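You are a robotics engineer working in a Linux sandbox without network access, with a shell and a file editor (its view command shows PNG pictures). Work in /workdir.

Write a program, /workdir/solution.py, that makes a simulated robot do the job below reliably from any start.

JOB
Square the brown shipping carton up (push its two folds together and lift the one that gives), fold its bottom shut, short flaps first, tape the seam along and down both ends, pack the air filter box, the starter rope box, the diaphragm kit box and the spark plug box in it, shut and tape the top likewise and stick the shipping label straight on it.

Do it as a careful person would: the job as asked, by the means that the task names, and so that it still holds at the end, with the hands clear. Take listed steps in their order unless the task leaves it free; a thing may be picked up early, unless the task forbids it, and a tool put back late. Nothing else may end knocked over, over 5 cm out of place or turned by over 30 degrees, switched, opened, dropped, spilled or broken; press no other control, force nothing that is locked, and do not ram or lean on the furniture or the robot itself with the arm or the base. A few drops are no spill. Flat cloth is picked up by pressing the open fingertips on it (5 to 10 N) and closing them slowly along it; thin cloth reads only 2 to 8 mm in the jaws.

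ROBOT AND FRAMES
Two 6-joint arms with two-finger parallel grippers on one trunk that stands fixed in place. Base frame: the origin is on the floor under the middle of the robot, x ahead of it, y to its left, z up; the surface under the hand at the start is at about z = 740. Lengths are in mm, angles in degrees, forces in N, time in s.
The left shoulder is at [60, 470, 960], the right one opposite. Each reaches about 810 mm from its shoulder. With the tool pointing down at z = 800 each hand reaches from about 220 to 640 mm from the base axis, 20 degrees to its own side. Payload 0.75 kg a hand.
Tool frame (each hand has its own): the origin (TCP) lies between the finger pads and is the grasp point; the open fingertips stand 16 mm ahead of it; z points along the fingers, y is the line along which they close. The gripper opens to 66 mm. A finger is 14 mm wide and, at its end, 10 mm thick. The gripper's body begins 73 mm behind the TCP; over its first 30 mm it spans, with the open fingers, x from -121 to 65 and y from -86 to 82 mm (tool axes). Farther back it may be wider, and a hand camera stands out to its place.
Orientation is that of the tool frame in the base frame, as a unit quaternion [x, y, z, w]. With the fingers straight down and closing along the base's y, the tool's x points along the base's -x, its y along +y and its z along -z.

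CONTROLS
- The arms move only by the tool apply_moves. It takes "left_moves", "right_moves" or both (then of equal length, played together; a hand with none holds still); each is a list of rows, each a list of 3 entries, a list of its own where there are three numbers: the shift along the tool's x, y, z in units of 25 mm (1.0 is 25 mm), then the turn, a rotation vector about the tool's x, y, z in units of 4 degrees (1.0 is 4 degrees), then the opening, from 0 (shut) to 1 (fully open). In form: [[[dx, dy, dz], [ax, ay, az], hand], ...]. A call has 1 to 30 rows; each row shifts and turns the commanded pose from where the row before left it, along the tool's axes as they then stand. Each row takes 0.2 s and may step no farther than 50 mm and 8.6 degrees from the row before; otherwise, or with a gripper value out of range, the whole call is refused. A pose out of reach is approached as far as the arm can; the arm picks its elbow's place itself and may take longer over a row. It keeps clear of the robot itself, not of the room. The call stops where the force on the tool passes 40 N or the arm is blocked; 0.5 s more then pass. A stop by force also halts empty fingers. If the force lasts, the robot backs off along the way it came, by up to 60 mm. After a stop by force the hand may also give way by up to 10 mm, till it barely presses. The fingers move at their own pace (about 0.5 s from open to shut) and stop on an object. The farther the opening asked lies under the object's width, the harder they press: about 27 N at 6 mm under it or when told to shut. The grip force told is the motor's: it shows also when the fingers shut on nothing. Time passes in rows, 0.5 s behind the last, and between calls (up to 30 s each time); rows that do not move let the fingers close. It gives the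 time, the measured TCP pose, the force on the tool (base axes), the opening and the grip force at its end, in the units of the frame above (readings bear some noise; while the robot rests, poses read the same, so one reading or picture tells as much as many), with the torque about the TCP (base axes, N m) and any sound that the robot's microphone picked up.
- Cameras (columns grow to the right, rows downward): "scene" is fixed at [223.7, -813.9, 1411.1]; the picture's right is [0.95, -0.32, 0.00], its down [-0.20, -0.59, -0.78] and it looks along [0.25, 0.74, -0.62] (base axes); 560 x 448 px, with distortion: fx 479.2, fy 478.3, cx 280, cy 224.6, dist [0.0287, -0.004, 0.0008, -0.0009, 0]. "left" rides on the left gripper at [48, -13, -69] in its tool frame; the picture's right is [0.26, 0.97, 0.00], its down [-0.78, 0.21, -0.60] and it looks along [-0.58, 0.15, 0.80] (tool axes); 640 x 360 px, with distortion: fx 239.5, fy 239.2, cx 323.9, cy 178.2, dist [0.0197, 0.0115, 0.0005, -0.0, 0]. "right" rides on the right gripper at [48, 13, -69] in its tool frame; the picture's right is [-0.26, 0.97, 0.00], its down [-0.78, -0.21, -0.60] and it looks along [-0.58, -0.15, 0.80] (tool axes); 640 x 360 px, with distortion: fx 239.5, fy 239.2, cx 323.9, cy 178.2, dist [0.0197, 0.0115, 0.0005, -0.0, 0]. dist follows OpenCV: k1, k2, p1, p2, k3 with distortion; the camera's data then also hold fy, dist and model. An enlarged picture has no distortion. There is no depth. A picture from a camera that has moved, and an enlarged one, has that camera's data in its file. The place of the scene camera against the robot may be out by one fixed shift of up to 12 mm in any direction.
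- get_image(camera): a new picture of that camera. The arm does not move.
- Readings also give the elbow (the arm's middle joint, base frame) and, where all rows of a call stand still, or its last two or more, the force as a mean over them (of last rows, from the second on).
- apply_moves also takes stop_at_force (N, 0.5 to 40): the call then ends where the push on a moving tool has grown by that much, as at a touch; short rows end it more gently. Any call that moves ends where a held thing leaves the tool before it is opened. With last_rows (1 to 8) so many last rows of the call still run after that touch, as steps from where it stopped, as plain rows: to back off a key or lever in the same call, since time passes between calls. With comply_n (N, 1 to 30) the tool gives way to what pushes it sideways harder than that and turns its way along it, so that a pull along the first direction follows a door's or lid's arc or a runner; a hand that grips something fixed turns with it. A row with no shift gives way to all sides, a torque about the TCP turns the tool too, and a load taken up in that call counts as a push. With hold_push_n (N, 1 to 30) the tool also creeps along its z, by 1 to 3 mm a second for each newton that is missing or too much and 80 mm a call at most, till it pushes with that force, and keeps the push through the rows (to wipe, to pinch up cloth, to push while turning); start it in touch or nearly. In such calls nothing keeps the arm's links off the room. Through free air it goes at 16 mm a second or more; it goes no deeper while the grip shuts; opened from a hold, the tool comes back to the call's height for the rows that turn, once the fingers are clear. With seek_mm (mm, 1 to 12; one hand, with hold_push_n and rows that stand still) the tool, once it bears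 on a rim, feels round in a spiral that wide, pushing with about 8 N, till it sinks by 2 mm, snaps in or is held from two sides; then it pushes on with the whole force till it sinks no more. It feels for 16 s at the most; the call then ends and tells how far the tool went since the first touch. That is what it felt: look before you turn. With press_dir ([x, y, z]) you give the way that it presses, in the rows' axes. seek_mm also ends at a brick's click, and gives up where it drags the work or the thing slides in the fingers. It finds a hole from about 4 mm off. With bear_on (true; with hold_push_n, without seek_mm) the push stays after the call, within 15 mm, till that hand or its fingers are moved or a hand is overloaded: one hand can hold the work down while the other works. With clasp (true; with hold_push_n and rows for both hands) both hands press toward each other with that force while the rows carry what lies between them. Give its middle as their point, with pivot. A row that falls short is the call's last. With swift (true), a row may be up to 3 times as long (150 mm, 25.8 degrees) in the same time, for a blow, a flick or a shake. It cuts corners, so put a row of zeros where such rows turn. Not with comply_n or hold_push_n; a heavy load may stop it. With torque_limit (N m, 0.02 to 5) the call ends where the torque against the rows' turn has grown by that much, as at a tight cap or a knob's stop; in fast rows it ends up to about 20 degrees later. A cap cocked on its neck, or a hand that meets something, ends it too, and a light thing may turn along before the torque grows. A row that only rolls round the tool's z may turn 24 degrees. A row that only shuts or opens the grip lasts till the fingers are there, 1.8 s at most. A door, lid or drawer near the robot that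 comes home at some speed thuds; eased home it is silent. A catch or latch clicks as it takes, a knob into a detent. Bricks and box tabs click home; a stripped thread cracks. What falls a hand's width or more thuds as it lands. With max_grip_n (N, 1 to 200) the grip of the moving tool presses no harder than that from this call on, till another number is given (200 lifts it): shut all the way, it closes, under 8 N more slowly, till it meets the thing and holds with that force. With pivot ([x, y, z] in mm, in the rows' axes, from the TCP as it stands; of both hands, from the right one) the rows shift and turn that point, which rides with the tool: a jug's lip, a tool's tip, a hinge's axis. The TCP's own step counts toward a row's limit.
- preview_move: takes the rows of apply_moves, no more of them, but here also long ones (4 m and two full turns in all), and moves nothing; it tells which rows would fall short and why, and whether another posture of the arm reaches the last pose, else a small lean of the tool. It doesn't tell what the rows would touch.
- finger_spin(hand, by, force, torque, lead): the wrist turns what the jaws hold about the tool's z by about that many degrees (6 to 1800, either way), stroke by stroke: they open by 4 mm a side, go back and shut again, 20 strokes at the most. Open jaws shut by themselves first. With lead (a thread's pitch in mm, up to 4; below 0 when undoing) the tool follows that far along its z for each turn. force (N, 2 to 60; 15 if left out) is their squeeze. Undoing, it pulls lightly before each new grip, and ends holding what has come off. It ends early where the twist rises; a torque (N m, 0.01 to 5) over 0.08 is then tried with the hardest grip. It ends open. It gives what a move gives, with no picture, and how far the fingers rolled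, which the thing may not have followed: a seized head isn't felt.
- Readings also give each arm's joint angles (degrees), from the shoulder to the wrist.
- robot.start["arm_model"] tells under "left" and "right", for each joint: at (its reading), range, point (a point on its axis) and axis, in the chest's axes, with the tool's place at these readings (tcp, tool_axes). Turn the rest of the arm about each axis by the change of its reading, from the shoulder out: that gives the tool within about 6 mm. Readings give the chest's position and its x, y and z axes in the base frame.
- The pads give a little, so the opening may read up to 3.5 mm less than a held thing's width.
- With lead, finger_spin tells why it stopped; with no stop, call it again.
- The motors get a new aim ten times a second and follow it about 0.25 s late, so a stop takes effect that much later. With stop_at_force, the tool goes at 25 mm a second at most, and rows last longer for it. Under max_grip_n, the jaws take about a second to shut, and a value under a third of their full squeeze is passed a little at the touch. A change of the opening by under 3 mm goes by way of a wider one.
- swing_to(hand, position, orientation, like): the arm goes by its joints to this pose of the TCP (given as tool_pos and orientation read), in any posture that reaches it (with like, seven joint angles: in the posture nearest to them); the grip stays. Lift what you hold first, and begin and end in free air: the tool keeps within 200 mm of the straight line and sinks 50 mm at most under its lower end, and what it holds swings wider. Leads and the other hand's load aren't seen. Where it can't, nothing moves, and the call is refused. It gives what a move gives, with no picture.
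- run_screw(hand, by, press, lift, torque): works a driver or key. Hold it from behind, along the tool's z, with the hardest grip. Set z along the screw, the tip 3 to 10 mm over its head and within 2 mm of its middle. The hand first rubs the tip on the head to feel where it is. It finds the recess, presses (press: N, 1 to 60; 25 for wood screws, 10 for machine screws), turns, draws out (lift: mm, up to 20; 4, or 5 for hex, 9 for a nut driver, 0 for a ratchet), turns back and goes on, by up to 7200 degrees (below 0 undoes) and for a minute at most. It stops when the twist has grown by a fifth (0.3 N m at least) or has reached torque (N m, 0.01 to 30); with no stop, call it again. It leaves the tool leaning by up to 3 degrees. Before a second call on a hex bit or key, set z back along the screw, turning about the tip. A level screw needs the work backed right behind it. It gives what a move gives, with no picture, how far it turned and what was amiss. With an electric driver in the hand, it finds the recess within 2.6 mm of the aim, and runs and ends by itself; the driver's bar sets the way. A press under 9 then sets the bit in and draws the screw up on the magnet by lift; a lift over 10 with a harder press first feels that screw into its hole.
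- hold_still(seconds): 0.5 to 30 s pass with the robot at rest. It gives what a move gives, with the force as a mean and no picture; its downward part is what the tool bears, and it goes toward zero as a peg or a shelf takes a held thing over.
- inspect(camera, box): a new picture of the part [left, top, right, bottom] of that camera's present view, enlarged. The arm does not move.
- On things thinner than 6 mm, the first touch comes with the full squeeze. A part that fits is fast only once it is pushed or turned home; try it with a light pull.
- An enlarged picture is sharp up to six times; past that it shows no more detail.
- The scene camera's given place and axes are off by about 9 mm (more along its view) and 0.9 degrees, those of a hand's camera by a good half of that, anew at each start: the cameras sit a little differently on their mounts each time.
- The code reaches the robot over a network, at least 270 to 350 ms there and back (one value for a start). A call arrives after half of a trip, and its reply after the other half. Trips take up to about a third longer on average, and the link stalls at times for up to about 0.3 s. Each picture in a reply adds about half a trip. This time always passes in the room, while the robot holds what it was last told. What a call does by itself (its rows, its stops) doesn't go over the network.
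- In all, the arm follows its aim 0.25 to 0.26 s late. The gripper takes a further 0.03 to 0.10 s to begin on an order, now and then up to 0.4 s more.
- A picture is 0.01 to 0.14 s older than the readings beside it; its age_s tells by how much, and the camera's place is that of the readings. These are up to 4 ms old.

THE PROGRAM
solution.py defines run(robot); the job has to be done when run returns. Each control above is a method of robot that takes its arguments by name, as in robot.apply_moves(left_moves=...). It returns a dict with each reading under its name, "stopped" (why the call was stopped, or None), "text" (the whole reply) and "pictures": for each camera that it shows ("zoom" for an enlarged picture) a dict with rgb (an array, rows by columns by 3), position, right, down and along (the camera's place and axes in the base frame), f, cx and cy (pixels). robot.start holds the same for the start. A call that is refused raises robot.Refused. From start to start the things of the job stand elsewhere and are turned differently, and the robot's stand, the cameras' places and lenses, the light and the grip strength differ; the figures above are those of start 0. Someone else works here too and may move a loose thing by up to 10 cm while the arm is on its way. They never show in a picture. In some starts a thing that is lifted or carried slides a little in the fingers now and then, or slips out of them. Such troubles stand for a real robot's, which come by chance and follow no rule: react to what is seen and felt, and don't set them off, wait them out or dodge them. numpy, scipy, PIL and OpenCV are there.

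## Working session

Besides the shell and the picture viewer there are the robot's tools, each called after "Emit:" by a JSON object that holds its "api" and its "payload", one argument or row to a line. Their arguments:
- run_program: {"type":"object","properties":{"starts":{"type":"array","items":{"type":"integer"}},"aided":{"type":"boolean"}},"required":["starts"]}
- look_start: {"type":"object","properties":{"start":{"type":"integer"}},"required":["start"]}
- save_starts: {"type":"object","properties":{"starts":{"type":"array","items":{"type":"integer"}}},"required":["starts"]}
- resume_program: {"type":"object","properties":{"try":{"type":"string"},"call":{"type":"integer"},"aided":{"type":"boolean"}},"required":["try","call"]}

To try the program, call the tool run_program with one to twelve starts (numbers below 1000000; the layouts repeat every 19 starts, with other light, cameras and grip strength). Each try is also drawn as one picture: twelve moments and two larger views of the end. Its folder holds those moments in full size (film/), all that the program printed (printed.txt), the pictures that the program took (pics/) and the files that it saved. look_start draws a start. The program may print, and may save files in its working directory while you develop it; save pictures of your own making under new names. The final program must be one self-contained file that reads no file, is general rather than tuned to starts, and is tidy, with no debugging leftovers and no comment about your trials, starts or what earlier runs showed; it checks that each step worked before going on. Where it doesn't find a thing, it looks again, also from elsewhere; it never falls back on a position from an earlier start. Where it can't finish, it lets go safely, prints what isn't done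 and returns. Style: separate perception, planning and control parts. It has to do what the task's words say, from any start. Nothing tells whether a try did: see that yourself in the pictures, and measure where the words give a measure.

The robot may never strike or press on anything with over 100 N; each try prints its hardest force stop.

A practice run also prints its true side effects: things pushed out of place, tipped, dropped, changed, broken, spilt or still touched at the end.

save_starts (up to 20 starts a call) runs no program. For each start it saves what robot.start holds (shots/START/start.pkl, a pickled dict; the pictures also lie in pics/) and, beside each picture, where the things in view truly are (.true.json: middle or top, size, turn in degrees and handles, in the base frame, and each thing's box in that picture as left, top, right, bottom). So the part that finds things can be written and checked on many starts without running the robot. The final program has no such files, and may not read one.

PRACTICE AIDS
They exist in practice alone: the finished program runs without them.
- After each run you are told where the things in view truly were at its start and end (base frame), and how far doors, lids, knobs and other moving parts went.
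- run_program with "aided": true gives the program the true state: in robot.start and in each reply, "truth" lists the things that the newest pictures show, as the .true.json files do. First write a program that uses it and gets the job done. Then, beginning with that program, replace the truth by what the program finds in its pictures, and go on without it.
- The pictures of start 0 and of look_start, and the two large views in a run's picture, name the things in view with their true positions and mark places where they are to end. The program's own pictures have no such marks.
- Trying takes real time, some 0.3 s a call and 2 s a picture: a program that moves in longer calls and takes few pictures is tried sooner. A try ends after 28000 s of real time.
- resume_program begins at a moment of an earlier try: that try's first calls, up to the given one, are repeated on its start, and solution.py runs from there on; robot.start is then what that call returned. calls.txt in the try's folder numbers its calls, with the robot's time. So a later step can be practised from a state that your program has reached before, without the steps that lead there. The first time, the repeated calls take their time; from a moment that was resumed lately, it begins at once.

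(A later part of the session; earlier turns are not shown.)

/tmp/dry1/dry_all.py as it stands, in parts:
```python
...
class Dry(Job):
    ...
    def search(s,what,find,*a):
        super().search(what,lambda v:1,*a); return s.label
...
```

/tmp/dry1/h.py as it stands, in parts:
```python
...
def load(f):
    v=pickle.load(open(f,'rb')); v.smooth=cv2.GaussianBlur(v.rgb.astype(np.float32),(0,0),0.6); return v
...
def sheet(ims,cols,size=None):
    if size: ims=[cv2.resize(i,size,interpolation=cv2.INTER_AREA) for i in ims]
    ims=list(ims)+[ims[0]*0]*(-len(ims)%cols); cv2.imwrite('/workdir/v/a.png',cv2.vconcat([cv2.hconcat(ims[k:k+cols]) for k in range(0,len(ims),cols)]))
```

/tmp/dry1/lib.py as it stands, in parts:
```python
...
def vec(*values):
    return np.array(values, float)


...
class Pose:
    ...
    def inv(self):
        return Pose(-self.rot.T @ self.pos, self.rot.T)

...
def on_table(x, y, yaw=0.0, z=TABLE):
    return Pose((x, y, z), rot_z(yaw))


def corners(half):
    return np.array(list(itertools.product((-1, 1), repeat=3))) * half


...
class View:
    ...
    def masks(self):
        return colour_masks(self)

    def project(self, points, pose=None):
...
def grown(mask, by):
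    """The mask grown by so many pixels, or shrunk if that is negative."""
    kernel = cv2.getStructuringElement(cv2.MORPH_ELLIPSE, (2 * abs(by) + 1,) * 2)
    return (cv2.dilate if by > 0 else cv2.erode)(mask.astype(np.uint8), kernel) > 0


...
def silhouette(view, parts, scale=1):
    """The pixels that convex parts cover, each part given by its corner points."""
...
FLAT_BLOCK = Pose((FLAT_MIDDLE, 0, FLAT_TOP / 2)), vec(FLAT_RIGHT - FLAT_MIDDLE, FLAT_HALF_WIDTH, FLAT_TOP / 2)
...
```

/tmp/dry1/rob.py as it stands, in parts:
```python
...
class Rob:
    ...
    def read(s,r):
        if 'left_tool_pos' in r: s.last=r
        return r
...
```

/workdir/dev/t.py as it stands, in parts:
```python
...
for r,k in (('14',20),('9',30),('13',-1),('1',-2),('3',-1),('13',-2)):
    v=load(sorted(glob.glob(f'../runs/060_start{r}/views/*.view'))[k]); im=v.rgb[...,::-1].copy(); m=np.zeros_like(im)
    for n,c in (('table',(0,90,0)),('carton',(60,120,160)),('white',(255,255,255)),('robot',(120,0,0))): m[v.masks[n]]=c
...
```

```bash
cd /workdir/runs; cut -c1-200 061_start14/notes.txt | grep -v press_folds | sed -n '1,200p'; cat /tmp/dry1/out.txt
```

```text
[0 t0 c1] == 0 calibrating the arms
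[40 t106 c11] calibrate_arms  no carton 
[41 t114 c11] CK s1 call 41
[41 t114 c11] == 1 finding the things
[53 t135 c14] survey  air[290 320]90(1,-0,0) sta[529 221]93(6,4,-90) dia[615  99]85(0,-4,-1) spa[428 307]21(1,-1,-1) gun -7,-4,0 label -4,-6,-1
[54 t139 c14] CK s2 call 54
[54 t139 c14] == 2 making room
[58 t144 c15] see_box spa  air[290 320]90(1,-0,0) sta[529 221]93(6,4,-90) dia[615  99]85(0,-4,-1) spa[427 306]22(0,-2,-0) gun -7,-4,0 label -4,-6,-1
[63 t151 c15] take_box spa  True
[70 t162 c15] put_box_down  air[290 320]90(1,-0,0) sta[529 221]93(6,4,-90) dia[615  99]85(0,-4,-1) spa[290 410]0(-1,-1,-1) gun -7,-4,0 label -4,-6,-1
[74 t168 c15] see_box sta  air[290 320]90(1,-0,0) sta[523 214]-177(-0,-3,-0) dia[615  99]85(0,-4,-1) spa[290 410]0(-1,-1,-1) gun -7,-4,0 label -4,-6,-1
[80 t181 c16] see_box sta  air[290 320]90(1,-0,0) sta[523 214]-177(0,-3,-0) dia[615  99]85(0,-4,-1) spa[290 410]0(-1,-1,-1) gun -7,-4,0 label -4,-6,-1
[85 t189 c16] take_box sta  True
[92 t203 c16] put_box_down  air[290 320]90(1,-0,0) dia[615  99]85(0,-4,-1) spa[290 410]0(-1,-1,-1) sta[280 480]0(1,0,-1) gun -7,-4,0 label -4,-6,-1
[92 t203 c16] take_box dia  False
[94 t208 c16] see_box dia air[290 320]90(1,-0,0) dia[615  99]85(-0,-4,-1) spa[290 410]0(-1,-1,-1) sta[280 480]0(1,0,-1) gun -7,-4,0 label -4,-6,-1
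[103 t227 c17] see_box dia air[290 320]90(1,-0,0) dia[541 299]99(1,-3,-1) spa[290 410]0(-1,-1,-1) sta[280 480]0(1,0,-1) gun -7,-4,0 label -4,-6,-1
[103 t227 c17] drag_box dia air[290 320]90(1,-0,0) dia[541 299]99(1,-3,-1) spa[290 410]0(-1,-1,-1) sta[280 480]0(1,0,-1) gun -7,-4,0 label -4,-6,-1
[107 t234 c18] see_box dia  air[290 320]90(1,-0,0) dia[540 299]99(-0,-3,-1) spa[290 410]0(-1,-1,-1) sta[280 480]0(1,0,-1) gun -7,-4,0 label -4,-6,-1
[111 t241 c18] take_box dia  True
[119 t252 c18] put_box_down  air[290 320]90(1,-0,0) spa[290 410]0(-1,-1,-1) sta[280 480]0(1,0,-1) dia[450 320]90(2,-2,0) gun -7,-4,0 label -4,-6,-1
[120 t254 c18] CK s3 call 120
[120 t254 c18] == 3 squaring the carton up
[122 t257 c18] see_flat  flat [405.  55.] -90 c 2 err [-1. -3.] -0.5 
[130 t286 c29] slide_flat  flat [394. 113.] -90 c 2 err [-5. -1.] -0.1 
[132 t289 c29] see_flat  flat [394. 113.] -90 c 2 err [-0. -3.] -0.6 
[142 t305 c29] lift_fold  true K[395  49 773] y-91 Z[57 -1] c23 B[0 -0 0 0] T[0 -0 0 0] err [ -2. -10.  -4.] -0.4 
[150 t330 c31] see_carton  true K[396  93 818] y-90 Z[57  0] c79 B[0 -0 0 0] T[0 -0 0 0] err [-0. -2. -1.] -0.7 
[167 t372 c33] see_carton  true K[396  98 818] y-91 Z[57 -1] c86 B[0 -0 1 0] T[0 -0 0 0] err [ 0. -3. -0.] -0.8 
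[168 t374 c33] CK s4 call 168
[168 t374 c33] == 4 shutting and taping the bottom
[172 t377 c34] see_carton  true K[396  98 818] y-91 Z[57 -1] c86 B[0 -0 1 0] T[0 -0 0 0] err [ 0. -3. -0.] -0.7 
[192 t424 c42] see_carton  true K[413 -28 866] y-60 Z[0 0] c88 B[0 -0 1 0] T[0 -0 0 0] err [-2. -2.  1.] -0.6 
[192 t424 c42] carry 412.0 -28.0 -62.0 180 true K[413 -28 866] y-60 Z[0 0] c88 B[0 -0 1 0] T[0 -0 0 0] err [-2. -2.  1.] -0.6 
[202 t447 c42] shut_short_flaps  true K[421 -33 866] y-63 Z[0 0] c87 B[111 92 -2 -2] T[0 -0 0 -0] err [-9.  3.  1.] 1.9 
[210 t478 c43] shut_long_flaps  true K[416 -35 866] y-62 Z[0 0] c87 B[90 90 90 90] T[0 -0 5 -2] err [-4.  4.  1.] 1.5 
[212 t481 c44] see_carton  true K[416 -35 866] y-62 Z[0 0] c87 B[90 90 90 90] T[0 -0 5 -2] err [ 2. -2.  1.] 1.5 
[214 t484 c44] see_gun  air[290 320]90(1,-0,0) spa[290 410]0(-1,-1,-1) sta[280 480]0(1,0,-1) dia[450 320]90(2,-2,0) gun -7,-4,-0 label -4,-6,-1
[221 t494 c44] take_gun  true K[417 -34 866] y-62 Z[0 0] c87 B[90 90 90 90] T[0 -0 5 -2] err [ 1. -2.  1.] 1.6 
[241 t558 c45] tape_seam  true K[418 -34 866] y-62 Z[0 0] c87 B[90 90 90 90] T[0 -0 2 -0] err [-1. -3.  1.] 1.5 225:rip 226:rip 228:rip 229:rip, rip 232:rip, rip, rip 233:rip, rip 234:rip 235:rip 239:
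[249 t574 c46] put_gun_back  true K[418 -34 866] y-62 Z[0 0] c87 B[90 90 90 90] T[0 -0 2 -0] err [-1. -3.  1.] 1.4 
[253 t581 c47] see_carton  true K[418 -34 866] y-62 Z[0 0] c87 B[90 90 90 90] T[0 -0 2 -0] err [-1. -3.  1.] -0.4 
[253 t581 c47] check_tape  true K[418 -34 866] y-62 Z[0 0] c87 B[90 90 90 90] T[0 -0 2 -0] err [-1. -3.  1.] -0.4 
[254 t584 c47] CK s5 call 254
[254 t584 c47] == 5 turning the carton upright
[258 t587 c48] see_carton  true K[418 -34 866] y-62 Z[0 0] c87 B[90 90 90 90] T[0 -0 2 -0] err [-1. -2.  1.] -0.4 
[279 t642 c57] see_carton  true K[415  33 819] y-89 Z[57  1] c87 B[90 90 90 90] T[0 -0 1 0] err [-1. -3. -0.] -0.8 
[279 t642 c57] carry 410 30 -90 -90 true K[415  33 819] y-89 Z[57  1] c87 B[90 90 90 90] T[0 -0 1 0] err [-1. -3. -0.] -0.8 
[297 t695 c69] see_carton  true K[396  77 792] y-90 Z[0 0] c88 B[90 90 90 90] T[0 -0 1 0] err [-1. -3.  0.] -0.5 
[297 t695 c69] carry 395 75 -90 0 true K[396  77 792] y-90 Z[0 0] c88 B[90 90 90 90] T[0 -0 1 0] err [-1. -3.  0.] -0.5 
[298 t698 c69] CK s6 call 298
[298 t698 c69] == 6 opening the top wide
[306 t712 c69] spread_long_flaps  true K[398  75 792] y-90 Z[0 0] c88 B[90 90 90 90] T[0 -0 -32 -33] err [-2. -1.  0.] -0.3 
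[307 t714 c69] CK s7 call 307
[307 t714 c69] == 7 packing the air filter box
[309 t717 c70] see_carton  true K[398  75 792] y-90 Z[0 0] c88 B[90 90 90 90] T[0 -0 -32 -33] err [-1. -4.  0.] -0.9 
[312 t727 c71] see_box air  air[289 319]90(0,-1,-0) spa[290 410]0(-1,-1,-1) sta[280 480]0(1,0,-1) dia[450 320]90(2,-2,0) gun -13,-4,-0 label -4,-6,-1
[316 t734 c71] take_box air  True
[324 t747 c71] pack air true K[398  75 792] y-90 Z[0 0] c88 B[90 90 90 90] T[0 -0 -32 -33] err [-1. -4.  0.] -0.8 
[325 t750 c71] CK s8 call 325
[325 t750 c71] == 8 packing the starter rope box
[327 t753 c72] see_carton  true K[398  75 792] y-90 Z[0 0] c88 B[90 90 90 90] T[0 -0 -32 -33] err [-1. -4.  0.] -0.8 
[329 t760 c73] see_box sta  spa[290 410]0(-1,-1,-1) sta[280 480]0(1,-0,-1) dia[450 320]90(2,-2,0) gun -13,-4,-0 label -4,-6,-1
[333 t767 c73] take_box sta  True
[341 t780 c73] pack sta true K[398  75 792] y-90 Z[0 0] c88 B[90 90 90 90] T[0 -0 -32 -33] err [-1. -4.  0.] -0.8 
[342 t783 c73] CK s9 call 342
[342 t783 c73] == 9 packing the diaphragm kit box
[344 t786 c74] see_carton  true K[398  75 792] y-90 Z[0 0] c88 B[90 90 90 90] T[0 -0 -32 -33] err [-0. -4.  0.] -0.9 
[346 t791 c75] see_box dia  spa[290 410]0(-1,-1,-1) dia[449 320]90(1,-2,-0) gun -13,-4,-0 label -4,-6,-1
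[351 t799 c75] take_box dia  True
[359 t815 c77] pack dia true K[398  75 792] y-90 Z[0 0] c88 B[90 90 90 90] T[2 -0 -32 -33] err [-0. -4.  0.] -0.8 
[360 t817 c77] CK s10 call 360
[360 t817 c77] == 10 packing the spark plug box
[362 t818 c78] see_carton  true K[398  75 792] y-90 Z[0 0] c88 B[90 90 90 90] T[2 -0 -32 -33] err [-0. -4.  0.] -0.8 
[366 t828 c79] see_box spa  spa[291 410]0(0,-1,-1) gun -13,-4,-0 label -4,-6,-1
[371 t836 c79] take_box spa  True
[382 t852 c79] pack spa true K[398  75 792] y-90 Z[0 0] c88 B[90 90 90 90] T[2 -0 -32 -33] err [-0. -4.  0.] -0.8 
[383 t855 c79] CK s11 call 383
[383 t855 c79] == 11 shutting and taping the top
[387 t863 c81] see_carton  true K[398  75 792] y-90 Z[0 0] c88 B[90 90 90 90] T[2 -0 -32 -33] err [-0. -3.  0.] -0.5 
[407 t909 c88] see_carton  true K[420 -28 792] y-64 Z[0 0] c88 B[90 90 90 90] T[2 -0 -32 -33] err [-3. -2.  0.] -0.9 
[407 t909 c88] carry 420.0 -28.0 -62.0 0 true K[420 -28 792] y-64 Z[0 0] c88 B[90 90 90 90] T[2 -0 -32 -33] err [-3. -2.  0.] -0.9 
[417 t931 c89] shut_short_flaps  true K[425 -33 792] y-65 Z[0 0] c88 B[90 90 90 90] T[110 95 -32 -33] err [-8.  3.  0.] 0.7 
[425 t962 c90] shut_long_flaps  true K[424 -31 792] y-65 Z[0 0] c88 B[90 90 90 90] T[90 90 90 90] err [-7.  1.  0.] 0.1 
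[427 t966 c91] see_carton  true K[424 -31 792] y-65 Z[0 0] c88 B[90 90 90 90] T[90 90 90 90] err [-2. -4.  0.] -0.6 
[429 t969 c91] see_gun  gun -6,-3,-0 label -4,-6,-1
[436 t979 c91] take_gun  true K[424 -31 792] y-65 Z[0 0] c88 B[90 90 90 90] T[90 90 90 90] err [-2. -4.  0.] -0.6 
[456 t1044 c92] tape_seam  true K[424 -31 792] y-65 Z[0 0] c88 B[90 90 90 90] T[90 90 90 90] err [-2. -4.  1.] -0.6 440:rip 441:rip 443:rip 444:rip, rip 447:rip, rip, rip 448:rip, rip 449:rip 450:rip,
[463 t1060 c93] put_gun_back  true K[424 -31 792] y-64 Z[0 0] c88 B[90 90 90 90] T[90 90 90 90] err [-1. -4.  0.] -0.7 
[467 t1066 c94] see_carton  true K[424 -31 792] y-64 Z[0 0] c88 B[90 90 90 90] T[90 90 90 90] err [-2. -3.  0.] -0.9 
[467 t1066 c94] check_tape  true K[424 -31 792] y-64 Z[0 0] c88 B[90 90 90 90] T[90 90 90 90] err [-2. -3.  0.] -0.9 
[468 t1069 c94] CK s12 call 468
[468 t1069 c94] == 12 sticking the label on
[472 t1072 c95] see_carton  true K[424 -31 792] y-64 Z[0 0] c88 B[90 90 90 90] T[90 90 90 90] err [-2. -2.  0.] -0.8 
[493 t1116 c103] see_carton  true K[396 103 792] y-92 Z[0 0] c88 B[90 90 90 90] T[90 90 90 90] err [-1. -3.  0.] -0.7 
[493 t1116 c103] carry 400 100 -90 0 true K[396 103 792] y-92 Z[0 0] c88 B[90 90 90 90] T[90 90 90 90] err [-1. -3.  0.] -0.7 
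[503 t1143 c103] peel_label  true K[396 103 792] y-92 Z[0 0] c88 B[90 90 90 90] T[90 90 90 90] err [-1. -3.  0.] -0.7 
[522 t1189 c104] lay_label  true K[395 101 792] y-92 Z[0 0] c87 B[90 90 90 90] T[90 90 90 90] err [ 0. -1.  0.] -0.6 
[523 t1191 c104] CK s13 call 523
[523 t1191 c104] == 13 checking the label
[529 t1203 c105] see_carton  true K[395 101 792] y-92 Z[0 0] c87 B[90 90 90 90] T[90 90 90 90] err [-1. -3.  0.] -0.5 
[531 t1206 c105] check_label  true K[395 101 792] y-92 Z[0 0] c87 B[90 90 90 90] T[90 90 90 90] err [-1. -3.  0.] -0.5 
[532 t1208 c105] CK s14 call 532
[532 t1208 c105] == 14 getting the hands clear
[535 t1216 c106] CK s15 call 535
0 t629 c66 spa sta dia drag air[629 -78][445  76] air slide[-15  60] FAIL packing the air filter box: no hand can get at the air filter box @pack>park_box>drag_box>drag_box
17 t1070 c66 air sta dia drag spa[ 610 -111][543  72] spa slide[-15  30]
4 t1130 c60 dia air drag spa[634 227][543 279] spa drag sta[595 -95][581 -21] drag sta[581 -21][581  68] sta slide[-15   0] shut_short_flaps/feeder/r=13 tape_seam/feeder/r=1
6 t1086 c62 air spa sta drag dia[604 -34][578  36] dia slide[-15 -15] let_box_go/box/l=14 take_box/board/l=14 shut_short_flaps/feeder/r=13 tape_seam/feeder/r=1
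16 t1075 c54 air spa dia drag sta[609  53][517 130] sta
3 t807 c63 air sta spa drag dia[494  47][449 124] dia slide[ 60 135] nocarry(np.float64(420.0), np.float64(-28.0), np.float64(-62.0), 0) nocarry(np.float64(420.0), np.float64(-28.0), np.float64(-62.0), 0) FAIL shutting and taping the top: the hands cannot carry the carton to its place @seal>bring_to_seal>bring
2 t1075 c55 air spa sta drag dia[619  77][492 183] dia tape_seam/feeder/r=1
7 t1073 c72 spa air dia drag sta[545  -1][483 168] sta slide[30 15] take_box/board/l=-2
9 t256 c7 air dia drag spa[650  86][575 215] spa drag sta[639 -85][613 -14] FAIL making room: no hand can get at the starter rope box @clear_boxes>park_box>drag_box>drag_box
1 t1079 c66 air spa drag sta[638  90][601 296] sta slide[-15   0]
5 t1082 c66 air spa sta dia slide[0 0]
8 t1045 c88 air dia spa slide[-30 -15] take_box/board/l=13
10 t1054 c76 spa air sta slide[ 0 30]
11 t1098 c70 air spa sta dia slide[-15  30] take_box/board/l=9
12 t1082 c86 sta air dia spa slide[ 0 60] take_box/board/l=8 slide_flat/feeder/r=13 press_folds/box/l=13 bend_past_square/box/l=15
13 t1113 c81 air spa sta drag dia[670 168][527 250] dia slide[-60  45] press_folds/box/l=8 bend_past_square/box/l=9
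14 t1084 c70 spa sta drag dia[615 103][548 286] dia slide[-30   0] press_folds/box/l=6 bend_past_square/box/l=9 tape_seam/feeder/r=8
15 t1117 c71 spa air dia sta slide[  0 -30] take_box/board/l=2 press_folds/gun/r=10 press_folds/box/l=12 bend_past_square/box/l=13 tape_seam/feeder/r=8
18 t1068 c62 air dia spa sta slide[0 0] take_box/board/l=6
```

View /workdir/runs/061_start14/film.png

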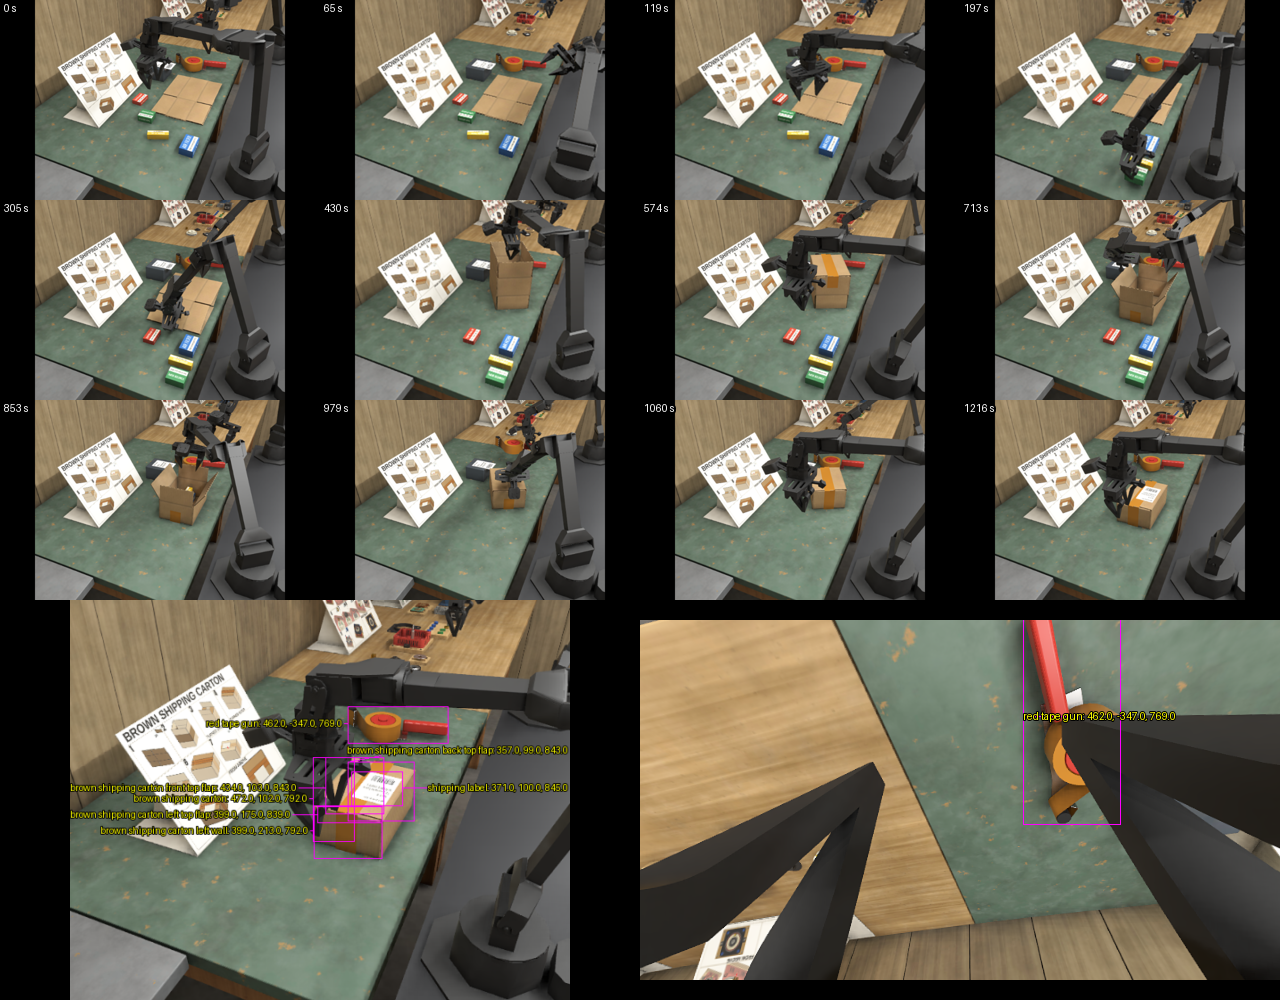

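```bash
cd /workdir/dev; python3 - <<'E'
from h import *
ims=[]
for r in ('061_start14','061_start13','061_start1'):
    fs=sorted(glob.glob(f'/workdir/runs/{r}/views/*.view'))[-3:]
    for f in fs[::2]: ims.append(cv2.rotate(load(f).rgb[...,::-1].copy(),cv2.ROTATE_180))
sheet(ims,2)
E
cd ../runs; for r in 061_start13 061_start1; do echo $r; grep -n -B2 -A6 "FAIL\|recover" $r/notes.txt | grep -v press_folds | cut -c1-190; done; grep -n "limit" 061_start13/log.txt | cut -c1-300
```

```text
061_start13
13-[85 t196 c18] put_box_down  sta[635 328]87(2,4,0) dia[675 173]63(5,5,0) air[330 320]90(2,4,0) spa[300 440]90(3,2,1) gun 3,3,1 label 8,4,-0
14-[90 t206 c18] see_box sta  sta[636 329]87(3,5,-0) dia[675 173]63(5,5,0) air[330 320]90(2,4,0) spa[300 440]90(3,2,1) gun 3,3,1 label 8,4,-0
15:[96 t215 c18] FAIL in take_box stopped in row 3 (left hand): the held thing left the tool; the commanded pose is now the measured one
16:[100 t223 c18] recover  no carton 
17-[105 t230 c20] see_box sta  dia[675 173]63(5,5,0) air[330 320]90(2,4,0) spa[300 440]90(3,2,1) sta[637 329]83(3,4,0) gun 3,3,1 label 8,4,-0
18-[105 t230 c20] take_box sta  False
19-[107 t233 c20] see_box sta dia[675 173]63(5,5,0) air[330 320]90(2,4,0) spa[300 440]90(3,2,1) sta[637 330]83(3,5,0) gun 3,3,1 label 8,4,-0
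20-[115 t246 c21] see_box sta dia[675 173]63(5,5,0) air[330 320]90(2,4,0) spa[300 440]90(3,2,1) sta[561 327]81(3,4,0) gun 3,3,1 label 8,4,-0
21-[115 t246 c21] drag_box sta dia[675 173]63(5,5,0) air[330 320]90(2,4,0) spa[300 440]90(3,2,1) sta[561 327]81(3,4,0) gun 3,3,1 label 8,4,-0
22-[120 t254 c22] see_box sta  dia[675 173]63(5,5,0) air[330 320]90(2,4,0) spa[300 440]90(3,2,1) sta[560 326]82(2,3,1) gun 3,3,1 label 8,4,-0
--
35-[166 t339 c25] slide_flat  flat [443.  54.] -96 c 2 err [1. 4.] -0.7 
36-[168 t341 c25] see_flat  flat [443.  54.] -96 c 2 err [4. 3.] 0.5 
37:[174 t350 c26] FAIL in lift_fold the flat carton is no longer where it was
38:[179 t360 c26] recover  no carton 
39-[181 t364 c26] see_flat  flat [443.  54.] -96 c 2 err [4. 3.] 0.5 
43-[192 t381 c27] lift_fold  true K[438 -13 772] y-96 Z[57 -6] c22 B[0 -0 0 0] T[0 -0 0 0] err [ 3.  0. -3.] 0.2 
061_start1
7-[54 t150 c15] == 2 making room
8-[58 t155 c16] see_box air  air[361 351]-19(6,-2,-1) sta[642  85]60(4,-5,-1) dia[552 362]43(7,-4,-1) spa[576 232]106(7,-4,-1) gun -2,-5,0 label 2,-5,-1
9:[64 t164 c16] FAIL in take_box stopped in row 3 (left hand): the held thing left the tool; the commanded pose is now the measured one
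10:[68 t169 c16] recover  no carton 
11-[71 t173 c17] see_box air  sta[642  85]60(4,-5,-1) dia[552 362]43(7,-4,-1) spa[576 232]106(7,-4,-1) air[372 346]-17(7,-2,-0) gun -2,-5,0 label 2,-5,-1
12-[76 t179 c18] see_box air  sta[642  85]60(4,-5,-1) dia[552 362]43(7,-4,-1) spa[576 232]106(7,-4,-1) air[371 346]-18(6,-2,-1) gun -2,-5,0 label 2,-5,-1
13-[81 t188 c18] take_box air  True
14-[88 t200 c18] put_box_down  sta[642  85]60(4,-5,-1) dia[552 362]43(7,-4,-1) spa[576 232]106(7,-4,-1) air[330 320]90(6,-3,-1) gun -2,-5,0 label 2,-5,-1
15-[93 t207 c18] see_box spa  sta[642  85]60(4,-5,-1) dia[552 362]43(7,-4,-1) spa[575 230]107(6,-6,-0) air[330 320]90(6,-3,-1) gun -2,-5,0 label 2,-5,-1
16-[97 t214 c18] take_box spa  True
287:#281 apply_moves {} rows=[13] t=618.4 L[443.5, 52.9, 937.5] F[-1.2, 0.9, 1.1] w0.0 R[292.9, 208.5, 1043.4] F[-0.3, -2.1, -3.8] w27.5 stop=stopped in row 7 (right hand): the force on the tool passed its limit at 40 N (the readings are from after the stop); the commanded pose is now the measured o
288:   stops so far: 1, the hardest at 40 N | stopped in row 7 (right hand): the force on the tool passed its limit at 40 N (the readings are from after the stop); the commanded pose is now the measured one
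```

View /workdir/v/a.png

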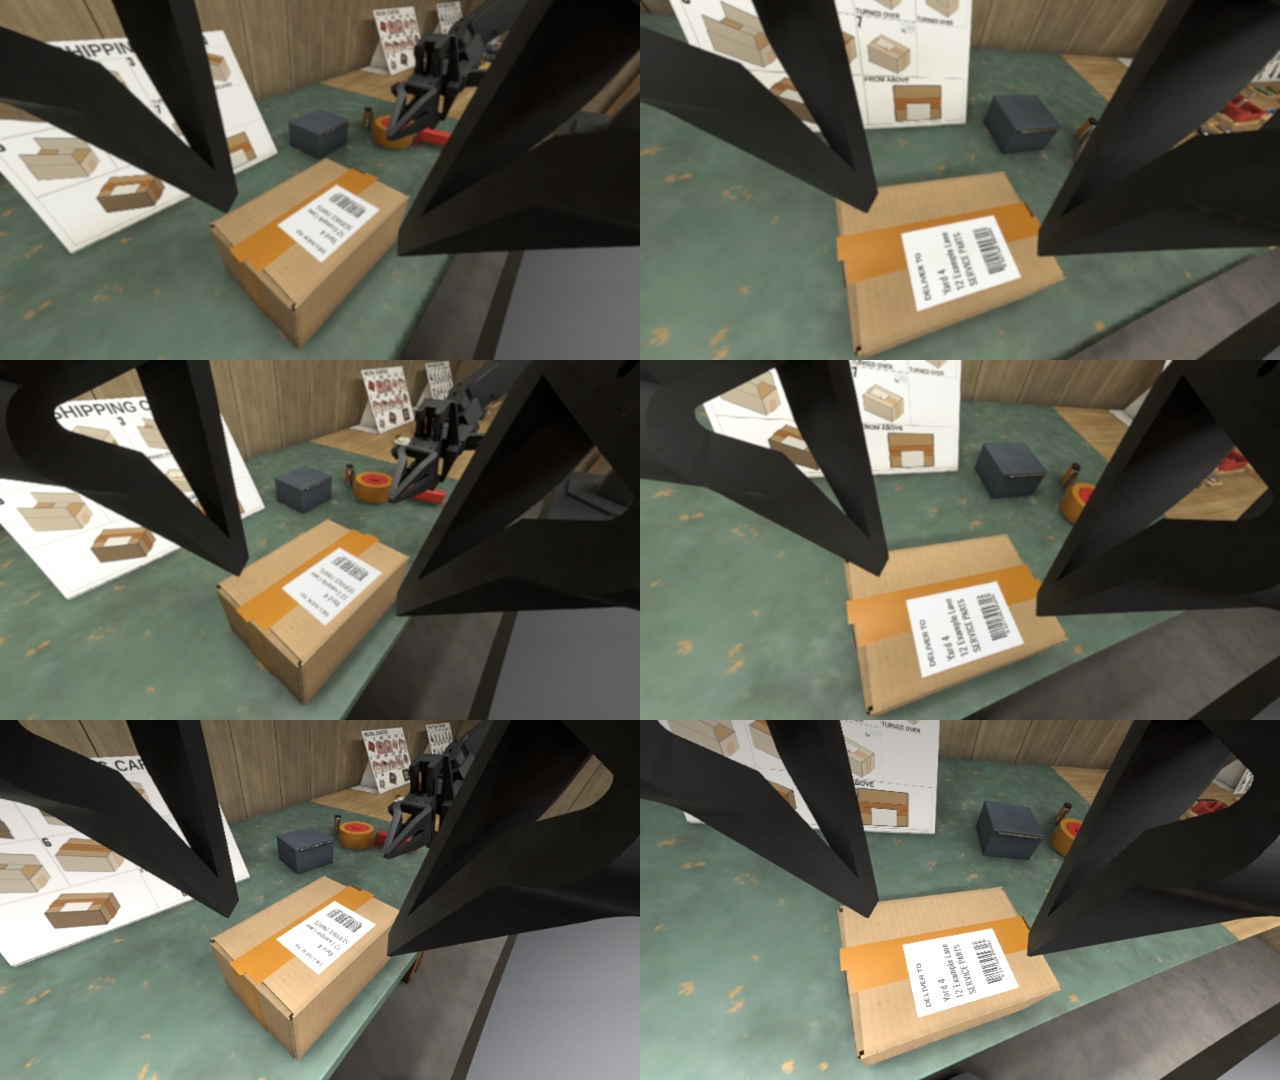

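```bash
cd /workdir/runs; grep -h "tape_seam\|put_gun_back" 061_start*/notes.txt | sed 's/true K.*err//' | sed 's/rip, //g' | cut -c1-220; grep -h -B1 "robot's body" 061_start3/log.txt | cut -c1-200 | head -3; grep -h "see_carton\|carry" 061_start13/notes.txt 061_start1/notes.txt | grep -o "c[0-9]* B.*" | sed 's/B\[.*err//' | tr '\n' ';'; cd ../dev; python3 - <<'E'
from h import *
d=pickle.load(open('/workdir/runs/061_start13/ck_s3.pkl','rb'))
ims=[]
for n in (173,174):
    v=load(f'/workdir/runs/061_start13/views/{n:04d}.view'); front=on_table(447,57,-95.5)
    parts=[front @ FLAT_BLOCK[0] @ corners(FLAT_BLOCK[1])]
    cover = grown(silhouette(v, parts), -10) & ~v.masks["robot"]; bad=cover&v.masks['table']; print(cover.sum(),bad.sum())
    im=v.rgb[...,::-1].copy(); im[bad]=(255,0,255); im[cover&~grown(cover,-1)]=(0,255,255); ims.append(im)
sheet(ims,2)
E
```

```text
[259 t591 c43] tape_seam   [ 1. -4.  1.] 1.0 243:rip 244:rip 246:rip 247:rip 250:rip 251:rip 252:rip 253:snap
[266 t606 c43] put_gun_back   [ 1. -4.  1.] 1.0 
[471 t1083 c90] tape_seam   [ 2. -4.  0.] -0.8 454:rip 455:rip 457:rip 458:rip 461:rip 462:rip 463:rip 464:snap, rip 468:snap
[478 t1098 c90] put_gun_back   [ 2. -4.  0.] -0.8 
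[289 t642 c49] tape_seam   [4. 1. 1.] 1.6 274:rip 275:rip 278:rip 279:rip 280:snap
[298 t659 c50] put_gun_back   [4. 2. 1.] 1.5 
[512 t1171 c136] tape_seam   [6. 3. 1.] 0.4 497:rip 499:snap, rip 500:rip 503:rip 504:rip 505:rip 506:snap
[519 t1185 c137] put_gun_back   [6. 3. 0.] 0.2 
[241 t558 c45] tape_seam   [-1. -3.  1.] 1.5 225:rip 226:rip 228:rip 229:rip 232:rip 233:rip 234:rip 235:rip 239:snap
[249 t574 c46] put_gun_back   [-1. -3.  1.] 1.4 
[456 t1044 c92] tape_seam   [-2. -4.  1.] -0.6 440:rip 441:rip 443:rip 444:rip 447:rip 448:rip 449:rip 450:snap, rip 454:snap
[463 t1060 c93] put_gun_back   [-1. -4.  0.] -0.7 
#137 apply_moves {} rows=[21, 21] t=285.6 L[337.1, -7.4, 766.8] F[-0.1, 1.0, 4.1] w45.1 R[260.9, -271.1, 780.4] F[-0.2, -1.7, 6.3] w45.0 stop=None
   right hand out of reach, approached as far as the arm can: row 6 (row 6: the arm would meet the robot's body; short by 6.0 mm and 0.0 degrees)
--
c78  [ 5.  3. -0.] 0.0 ;c86  [ 5.  3. -0.] 0.1 ;c86  [ 6.  3. -0.] 0.1 ;c90  [6. 3. 1.] 0.3 ;c90  [6. 3. 1.] 0.3 ;c87  [8. 3. 1.] 1.6 ;c87  [5. 3. 1.] 0.3 ;c87  [5. 3. 1.] 0.4 ;c88  [ 5.  3. -0.] -0.0 ;c88  [ 5.  3. -0.] -0.0 ;c88  [5. 3. 0.] 0.0 ;c88  [5. 3. 0.] 0.0 ;c88  [6. 3. 0.] -0.1 ;c88  [6. 3. 0.] 0.0 ;c88  [6. 3. 0.] 0.0 ;c88  [6. 3. 0.] -0.1 ;c88  [5. 3. 0.] 0.2 ;c88  [5. 4. 0.] 0.3 ;c88  [5. 4. 0.] 0.3 ;c88  [6. 3. 0.] 0.3 ;c88  [5. 4. 0.] 0.3 ;c88  [5. 4. 0.] 0.3 ;c88  [5. 4. 0.] 0.1 ;c88  [5. 4. 0.] 0.1 ;c88  [5. 3. 0.] 0.3 ;c79  [ 3. -4. -1.] -0.8 ;c86  [ 5. -4. -0.] -0.7 ;c86  [ 4. -3. -0.] -0.8 ;c89  [ 3. -3.  1.] -1.3 ;c89  [ 3. -3.  1.] -1.3 ;c87  [ 4. -2.  1.] 1.2 ;c87  [ 4. -3.  1.] -0.8 ;c87  [ 4. -3.  1.] -0.8 ;c87  [ 3. -3. -0.] -0.6 ;c87  [ 3. -3. -0.] -0.6 ;c88  [ 3. -4.  0.] -0.6 ;c88  [ 3. -4.  0.] -0.6 ;c88  [ 2. -5.  0.] -0.8 ;c88  [ 3.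 -4.  0.] -1.0 ;c88  [ 3. -5.  0.] -1.2 ;c88  [ 3. -5.  0.] -1.0 ;c88  [ 5. -3.  0.] -0.7 ;c88  [ 2. -4.  0.] -1.0 ;c88  [ 2. -4.  0.] -1.0 ;c87  [ 2. -4.  0.] -1.0 ;c87  [ 2. -3.  0.] -1.2 ;c87  [ 2. -3.  0.] -1.3 ;c87  [ 3. -4.  0.] -1.1 ;c87  [ 3. -4.  0.] -1.1 ;c87  [ 4. -4.  0.] -1.0 ;56297 0
33082 1423
```

View /workdir/v/a.png

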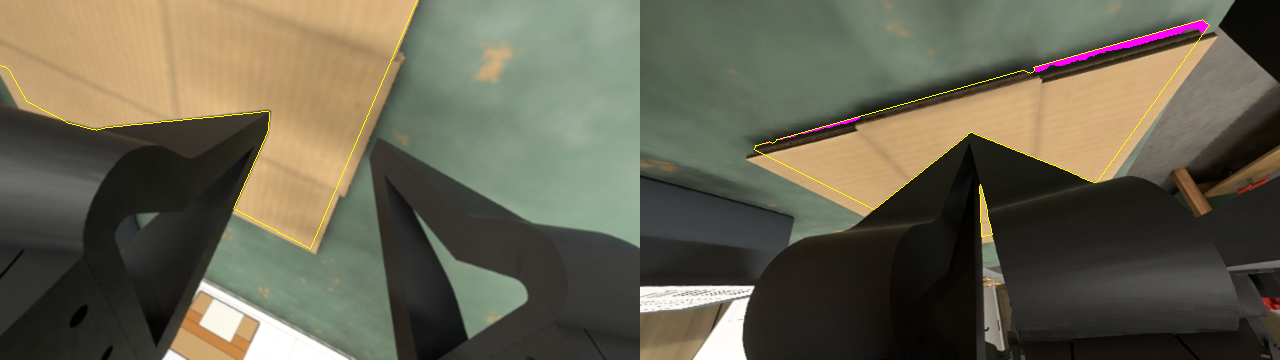

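```bash
cd /workdir; grep -il "blade" dev/*.py dev/*/*.py tools/* 2>/dev/null; grep -h -i "blade" dev/*.py dev/*/*.py 2>/dev/null | head; ls dev | tr '\n' ' '; ls runs | tr '\n' ' '; cd dev; python3 - <<'E'
from h import *
ims=[]
for r,ns in (('061_start13',(521,523)),('061_start14',(465,467))):
    fs=[f for f in sorted(glob.glob(f'/workdir/runs/{r}/views/*.view')) if ns[0]-1<=int(f[-9:-5])<=ns[1]+1]
    for f in fs[:2]:
        v=load(f); c=v.project(vec(422,-30,815)); im=cv2.getRectSubPix(v.rgb[...,::-1].copy(),(213,160),tuple(c.tolist())); ims.append(cv2.rotate(cv2.resize(im,(640,480),interpolation=cv2.INTER_CUBIC),cv2.ROTATE_180))
sheet(ims,2)
E
```

```text
dev/t8.py
print('blade tip top',G(tri([('gz0',(297,113)),('gz1',(344,129)),('gz2',(273,116))])))
print('blade root top',G(tri([('gz0',(248,81)),('gz2',(225,88))])))
print('blade tip low',G(tri([('gz0',(293,80)),('gz2',(346,55))])))
__pycache__ aid.py cal.py coll.py dbg3.py dry.py dry2.py dry3.py dry_all.py exp_pack.py flaps.py full.py gen_poses.py h.py kin.py lay.py lib.py ob.pkl plot.py poses.pkl rob.py src_bak_1 src_bak_2 t.py t1.py t10.py t11.py t12.py t13.py t14.py t15.py t16.py t17.py t18.py t19.py t2.py t20.py t21.py t3.py t4.py t5.py t6.py t7.py t8.py t9.py t_b.py t_box.py t_lab.py t_map.py t_p.py t_sq.py t_win.py vis.py x_006_start14_left.pkl x_006_start14_right.pkl x_006_start15_left.pkl x_006_start15_right.pkl 002_start1 003_start0 004_start14 005_start14 005_start6 006_start14 006_start15 007_start14 008_start14 009_start14 010_start14 011_start14 012_start14 013_start14 014_start14 015_start14 016_start14 017_start14 018_start14 019_start14 020_start14 021_start14 022_start14 023_start14 024_start14 025_start14 026_start14 027_start14 028_start14 029_start14 030_start14 031_start14 032_start14 033_start14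 034_start14 035_start14 036_start14 037_start14 038_start14 039_start14 040_start14 041_start14 042_start14 043_start14 044_start14 045_start14 046_start14 047_start14 048_start14 049_start14 050_start14 051_start14 052_start14 053_start14 054_start14 055_start14 056_start14 057_start14 058_start14 060_start1 060_start13 060_start14 060_start3 060_start9 061_start1 061_start13 061_start14 061_start3 
```

View /workdir/v/a.png

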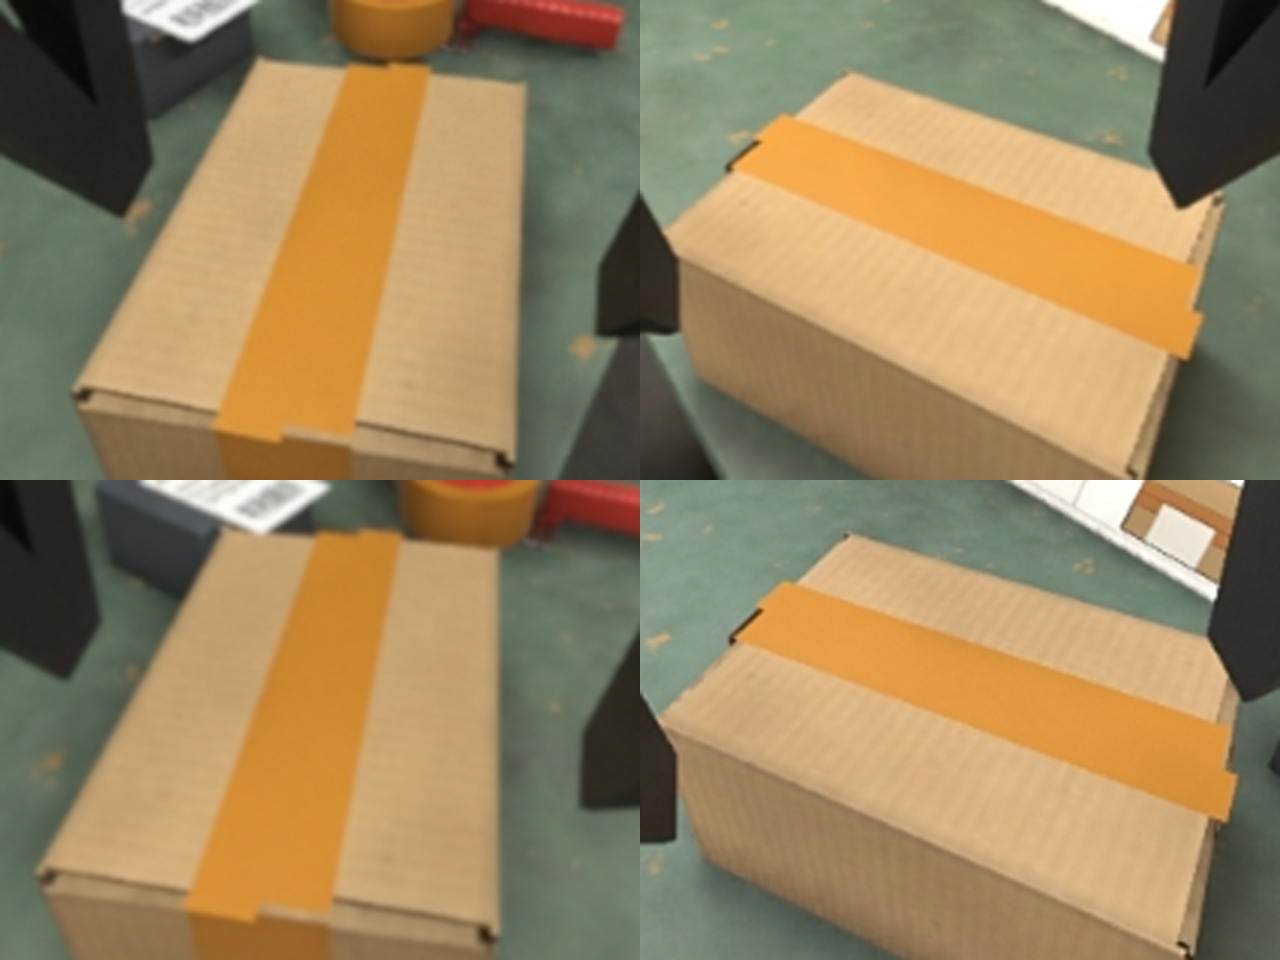

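```bash
cd /workdir/dev; cat t8.py | head -40; python3 t8.py 2>&1 | tail -20; ls ../runs/*/gz*.view 2>/dev/null; grep -n "snap" ../runs/0[3-5]*/log.txt | cut -c1-100 | sed 's/..\/runs\///' | tr '\n' ';' | cut -c1-2500
```

```text
from cal import *
import re
src=open('t6.py').read().split('def res1')[0]; exec(src)
x=np.r_[-0.44,0.1,0.46,0.81,1.27,-3.78,-7.93,-3.02,8.83,0.46,0.14,-0.17,-0.01,-0.01,0,0,0.3,0,5.87,-0.64,-0.28,-0.45,0,0,-.54,-.59,0]
def cam(n):
    d=pickle.load(open(f'/workdir/runs/006_start14/{n}.pkl','rb')); l=d['last']; h='right'; c=dict(d['c']); c.setdefault('fy',c['f'])
    q=np.array(l[h+'_joint angles'])[[0,1,3,4,5,6]]
    return true_cam(h,dict(c=c,q=q,R=Rot.from_quat(l[h+'_orientation']).as_matrix(),tau=torque(h,q)),x)
G=lambda P:(np.atleast_2d(P)-A(449,-346,769))@Rz(10)
def tri(obs):
    M=0;b=0
    for n,uv in obs:
        c=cam(n); d=unit(ray(c,uv)[0]); m=np.eye(3)-np.outer(d,d); M=M+m; b=b+m@c['position']
    return np.linalg.solve(M,b)
print('roller top',G(tri([('gz0',(189,175)),('gz1',(212,204)),('gz2',(192,177))])))
print('blade tip top',G(tri([('gz0',(297,113)),('gz1',(344,129)),('gz2',(273,116))])))
print('blade root top',G(tri([('gz0',(248,81)),('gz2',(225,88))])))
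print('blade tip low',G(tri([('gz0',(293,80)),('gz2',(346,55))])))
print('roller edge',G(on_plane(cam('gz0'),[(136,172),(243,178),(188,226)],796)))
ims=[]
for z,n in((796,'g3'),(784,'g3'),(742,'g3')):
    c=cam(n); gx,gy=np.meshgrid(np.arange(-170,170,.33),np.arange(90,-90,-.33)); P=np.c_[gx.ravel(),gy.ravel(),np.zeros(gx.size)]@Rz(10).T+A(449,-346,z)
    uv=project(c,P).astype(np.float32).reshape(*gx.shape,2); im=cv2.remap(c['rgb'],uv[...,0],uv[...,1],cv2.INTER_CUBIC)
    for a in range(-160,170,20):
        u=int((a+170)/.33); cv2.line(im,(u,0),(u,600),(255,255,255),1); cv2.putText(im,str(a),(u+2,12),0,.4,(0,0,0))
    for a in range(-80,90,20):
        u=int((90-a)/.33); cv2.line(im,(0,u),(1100,u),(255,255,255),1); cv2.putText(im,str(a),(2,u-2),0,.4,(0,0,0))
    ims.append(im)
Image.fromarray(np.vstack(ims[:2])).save('../v/a.png')
roller top [[141.13 -51.88  24.  ]]
blade tip top [[129.51 -25.73  23.88]]
blade root top [[121.33 -35.5   24.34]]
blade tip low [[129.5  -26.13 -27.5 ]]
roller edge [[138.63 -62.89  27.  ]
 [142.87 -39.31  27.  ]
 [152.65 -53.3   27.  ]]
035_start14/log.txt:14:   heard: snap, rip;036_start14/log.txt:14:   heard: snap;036_start14/log.txt:31:   heard: snap;037_start14/log.txt:2:   heard: rip, snap;038_start14/log.txt:65:   heard: snap;039_start14/log.txt:20:   heard: snap;043_start14/log.txt:45:   heard: snap | stops so far: 6, the hardest at 40 N | stopped in ro;048_start14/log.txt:2:   heard: snap;051_start14/log.txt:27:   heard: snap;052_start14/log.txt:48:   heard: snap, rip, snap, rip, rip;052_start14/log.txt:63:   heard: rip, rip, snap, rip;053_start14/log.txt:10:   heard: snap, rip, snap, rip, rip;053_start14/log.txt:34:   heard: rip, snap, rip;053_start14/log.txt:41:   heard: snap;054_start14/log.txt:9:   heard: snap, rip;054_start14/log.txt:12: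   heard: snap, rip;
```

```bash
cd /workdir/dev; cat > tapelog.py <<'E'
"""roller path in carton axes from the log: tapelog.py RUN"""
from h import *
import re
def tapelog(run,cks=('s5','s12')):
    d=f'/workdir/runs/{run}/'; L=open(d+'log.txt').read().split('\n'); notes=open(d+'notes.txt').read()
    rig=pickle.load(open(sorted(glob.glob(d+'ck_s*.pkl'))[0],'rb'))['rig']
    for m in re.finditer(r'\[(\d+) .*take_gun  true K\[\s*(-?\d+)\s+(-?\d+)\s+(\d+)\] y(-?\d+).*\n(?:.*\n)*?\[(\d+) .*tape_seam',notes):
        a,x,y,z,yaw,b=map(int,m.groups()); at=on_table(x,y,yaw,z); print(run,a,b)
        for i,l in enumerate(L):
            k=re.match(r'#(\d+) .*rows=(\S+) .* R(\[.*?\]) F(\[.*?\]) w(\S+)',l)
            if k and a<int(k.group(1))<=b:
                h=re.search(r'heard: ([\w, ]*)',L[i+1]) if not L[i+1].startswith('#') else None
                print(' ',k.group(1),k.group(2),(at.inv()@np.array(eval(k.group(3)))).round(),(np.array(eval(k.group(4)))@at.rot).round(),k.group(5),h and h.group(1) or '')
for r in sys.argv[1:]: tapelog(r)
E
python3 tapelog.py 061_start13 | tail -22; python3 tapelog.py 061_start14 | tail -20; sed -n 1,12p ../runs/061_start13/calls.txt | cut -c1-200; ls ../runs/061_start13/film
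```

```text
061_start13 490 512
  491 [25] [231.  11. 209.] [-1.  5. -9.] 22.2 
  492 [2] [218.   9. 185.] [ 1. -4.  0.] 22.2 
  493 [1] [217.  10. 184.] [-1. -3. -1.] 22.2 
  494 [1] [220.   9. 182.] [-0.  1. -2.] 22.2 
  495 [1] [220.   9. 182.] [-0.  1. -2.] 22.2 
  496 [5] [193.   7. 182.] [ 5. -5. -2.] 23.2 
  497 [11] [178.   6. 225.] [ 3.  6. -9.] 25.0 rip 
  498 [20] [123.   8. 276.] [ 3. -5. -3.] 21.8 
  499 [3] [120.  10. 274.] [ 2. -1.  8.] 22.4 snap, rip 
  500 [13] [ 33.   7. 284.] [ 4. -3.  7.] 22.5 rip, rip 
  501 [10] [ 31.   7. 284.] [ 4. -3.  6.] 22.5 
  502 [5] [ 31.   7. 284.] [ 3. -2.  7.] 22.5 
  503 [24] [-150.   -2.  283.] [ 5. -3.  7.] 21.8 rip, rip, rip, rip 
  504 [26] [-282.  -14.  232.] [ 7. -4. -2.] 21.8 rip, rip 
  505 [3] [-267.    1.  222.] [-16.   8.  -8.] 25.2 rip 
  506 [12] [-263.   -7.  191.] [-3. -0.  0.] 26.0 snap 
  507 [4] [-274.  -10.  182.] [11. -6. -1.] 26.0 
  508 [8] [-274.  -10.  182.] [ 8. -6. -1.] 25.9 
  509 [14] [-274.  -10.  182.] [ 8. -4. -2.] 25.9 
  510 [30] [-35. -75. 329.] [-8.  7. -6.] 25.9 
  511 [29] [302.  52. 399.] [-2.  8. -5.] 25.6 
061_start14 436 456
  437 [29] [260.   2. 202.] [-1.  2. -2.] 21.6 
  438 [2] [251.   1. 176.] [ 1. -5. -1.] 21.6 
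  439 [1] [252.   1. 174.] [-0. -4. -1.] 21.6 
  440 [5] [232.   2. 175.] [ 5. -4. -2.] 22.0 rip
  441 [9] [227.   1. 215.] [ 5.  5. -9.] 22.9 rip
  442 [18] [150.   5. 267.] [ 1. -0. -8.] 21.7 
  443 [3] [148.   6. 262.] [ 2. -4.  9.] 21.8 rip
  444 [13] [ 57.   8. 270.] [ 3. -3.  7.] 21.7 rip, rip
  445 [10] [ 56.   9. 270.] [ 3. -3.  6.] 21.7 
  446 [5] [ 56.   9. 270.] [ 3. -2.  7.] 21.7 
  447 [24] [-131.    6.  268.] [ 5. -4.  6.] 21.7 rip, rip, rip
  448 [27] [-274.   -2.  210.] [ 8. -6. -2.] 21.7 rip, rip
  449 [3] [-269.    0.  202.] [-17.   7.  -8.] 23.2 rip
  450 [8] [-267.    2.  161.] [ 3. -6. -1.] 23.6 rip, snap, rip
  451 [4] [-281.   -0.  161.] [10. -8. -2.] 23.7 
  452 [8] [-281.   -0.  161.] [ 8. -7. -1.] 23.7 
  453 [15] [-281.   -1.  161.] [ 7. -6. -2.] 23.7 
  454 [30] [-33. -72. 292.] [-11.  10.  -7.] 23.6 snap
  455 [29] [321.  18. 380.] [-1.  8. -4.] 23.6 
1 2.4 s apply_moves
2 6.1 s apply_moves
3 9.0 s apply_moves
4 9.3 s get_image
5 13.6 s apply_moves
6 13.8 s get_image
7 18.4 s apply_moves
8 18.7 s get_image
9 25.9 s apply_moves
10 29.7 s apply_moves
11 30.0 s get_image
12 37.1 s apply_moves
00_0s.png
01_71s.png
02_140s.png
03_223s.png
04_339s.png
05_490s.png
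06_659s.png
07_795s.png
08_920s.png
09_1086s.png
10_1186s.png
11_1350s.png
```

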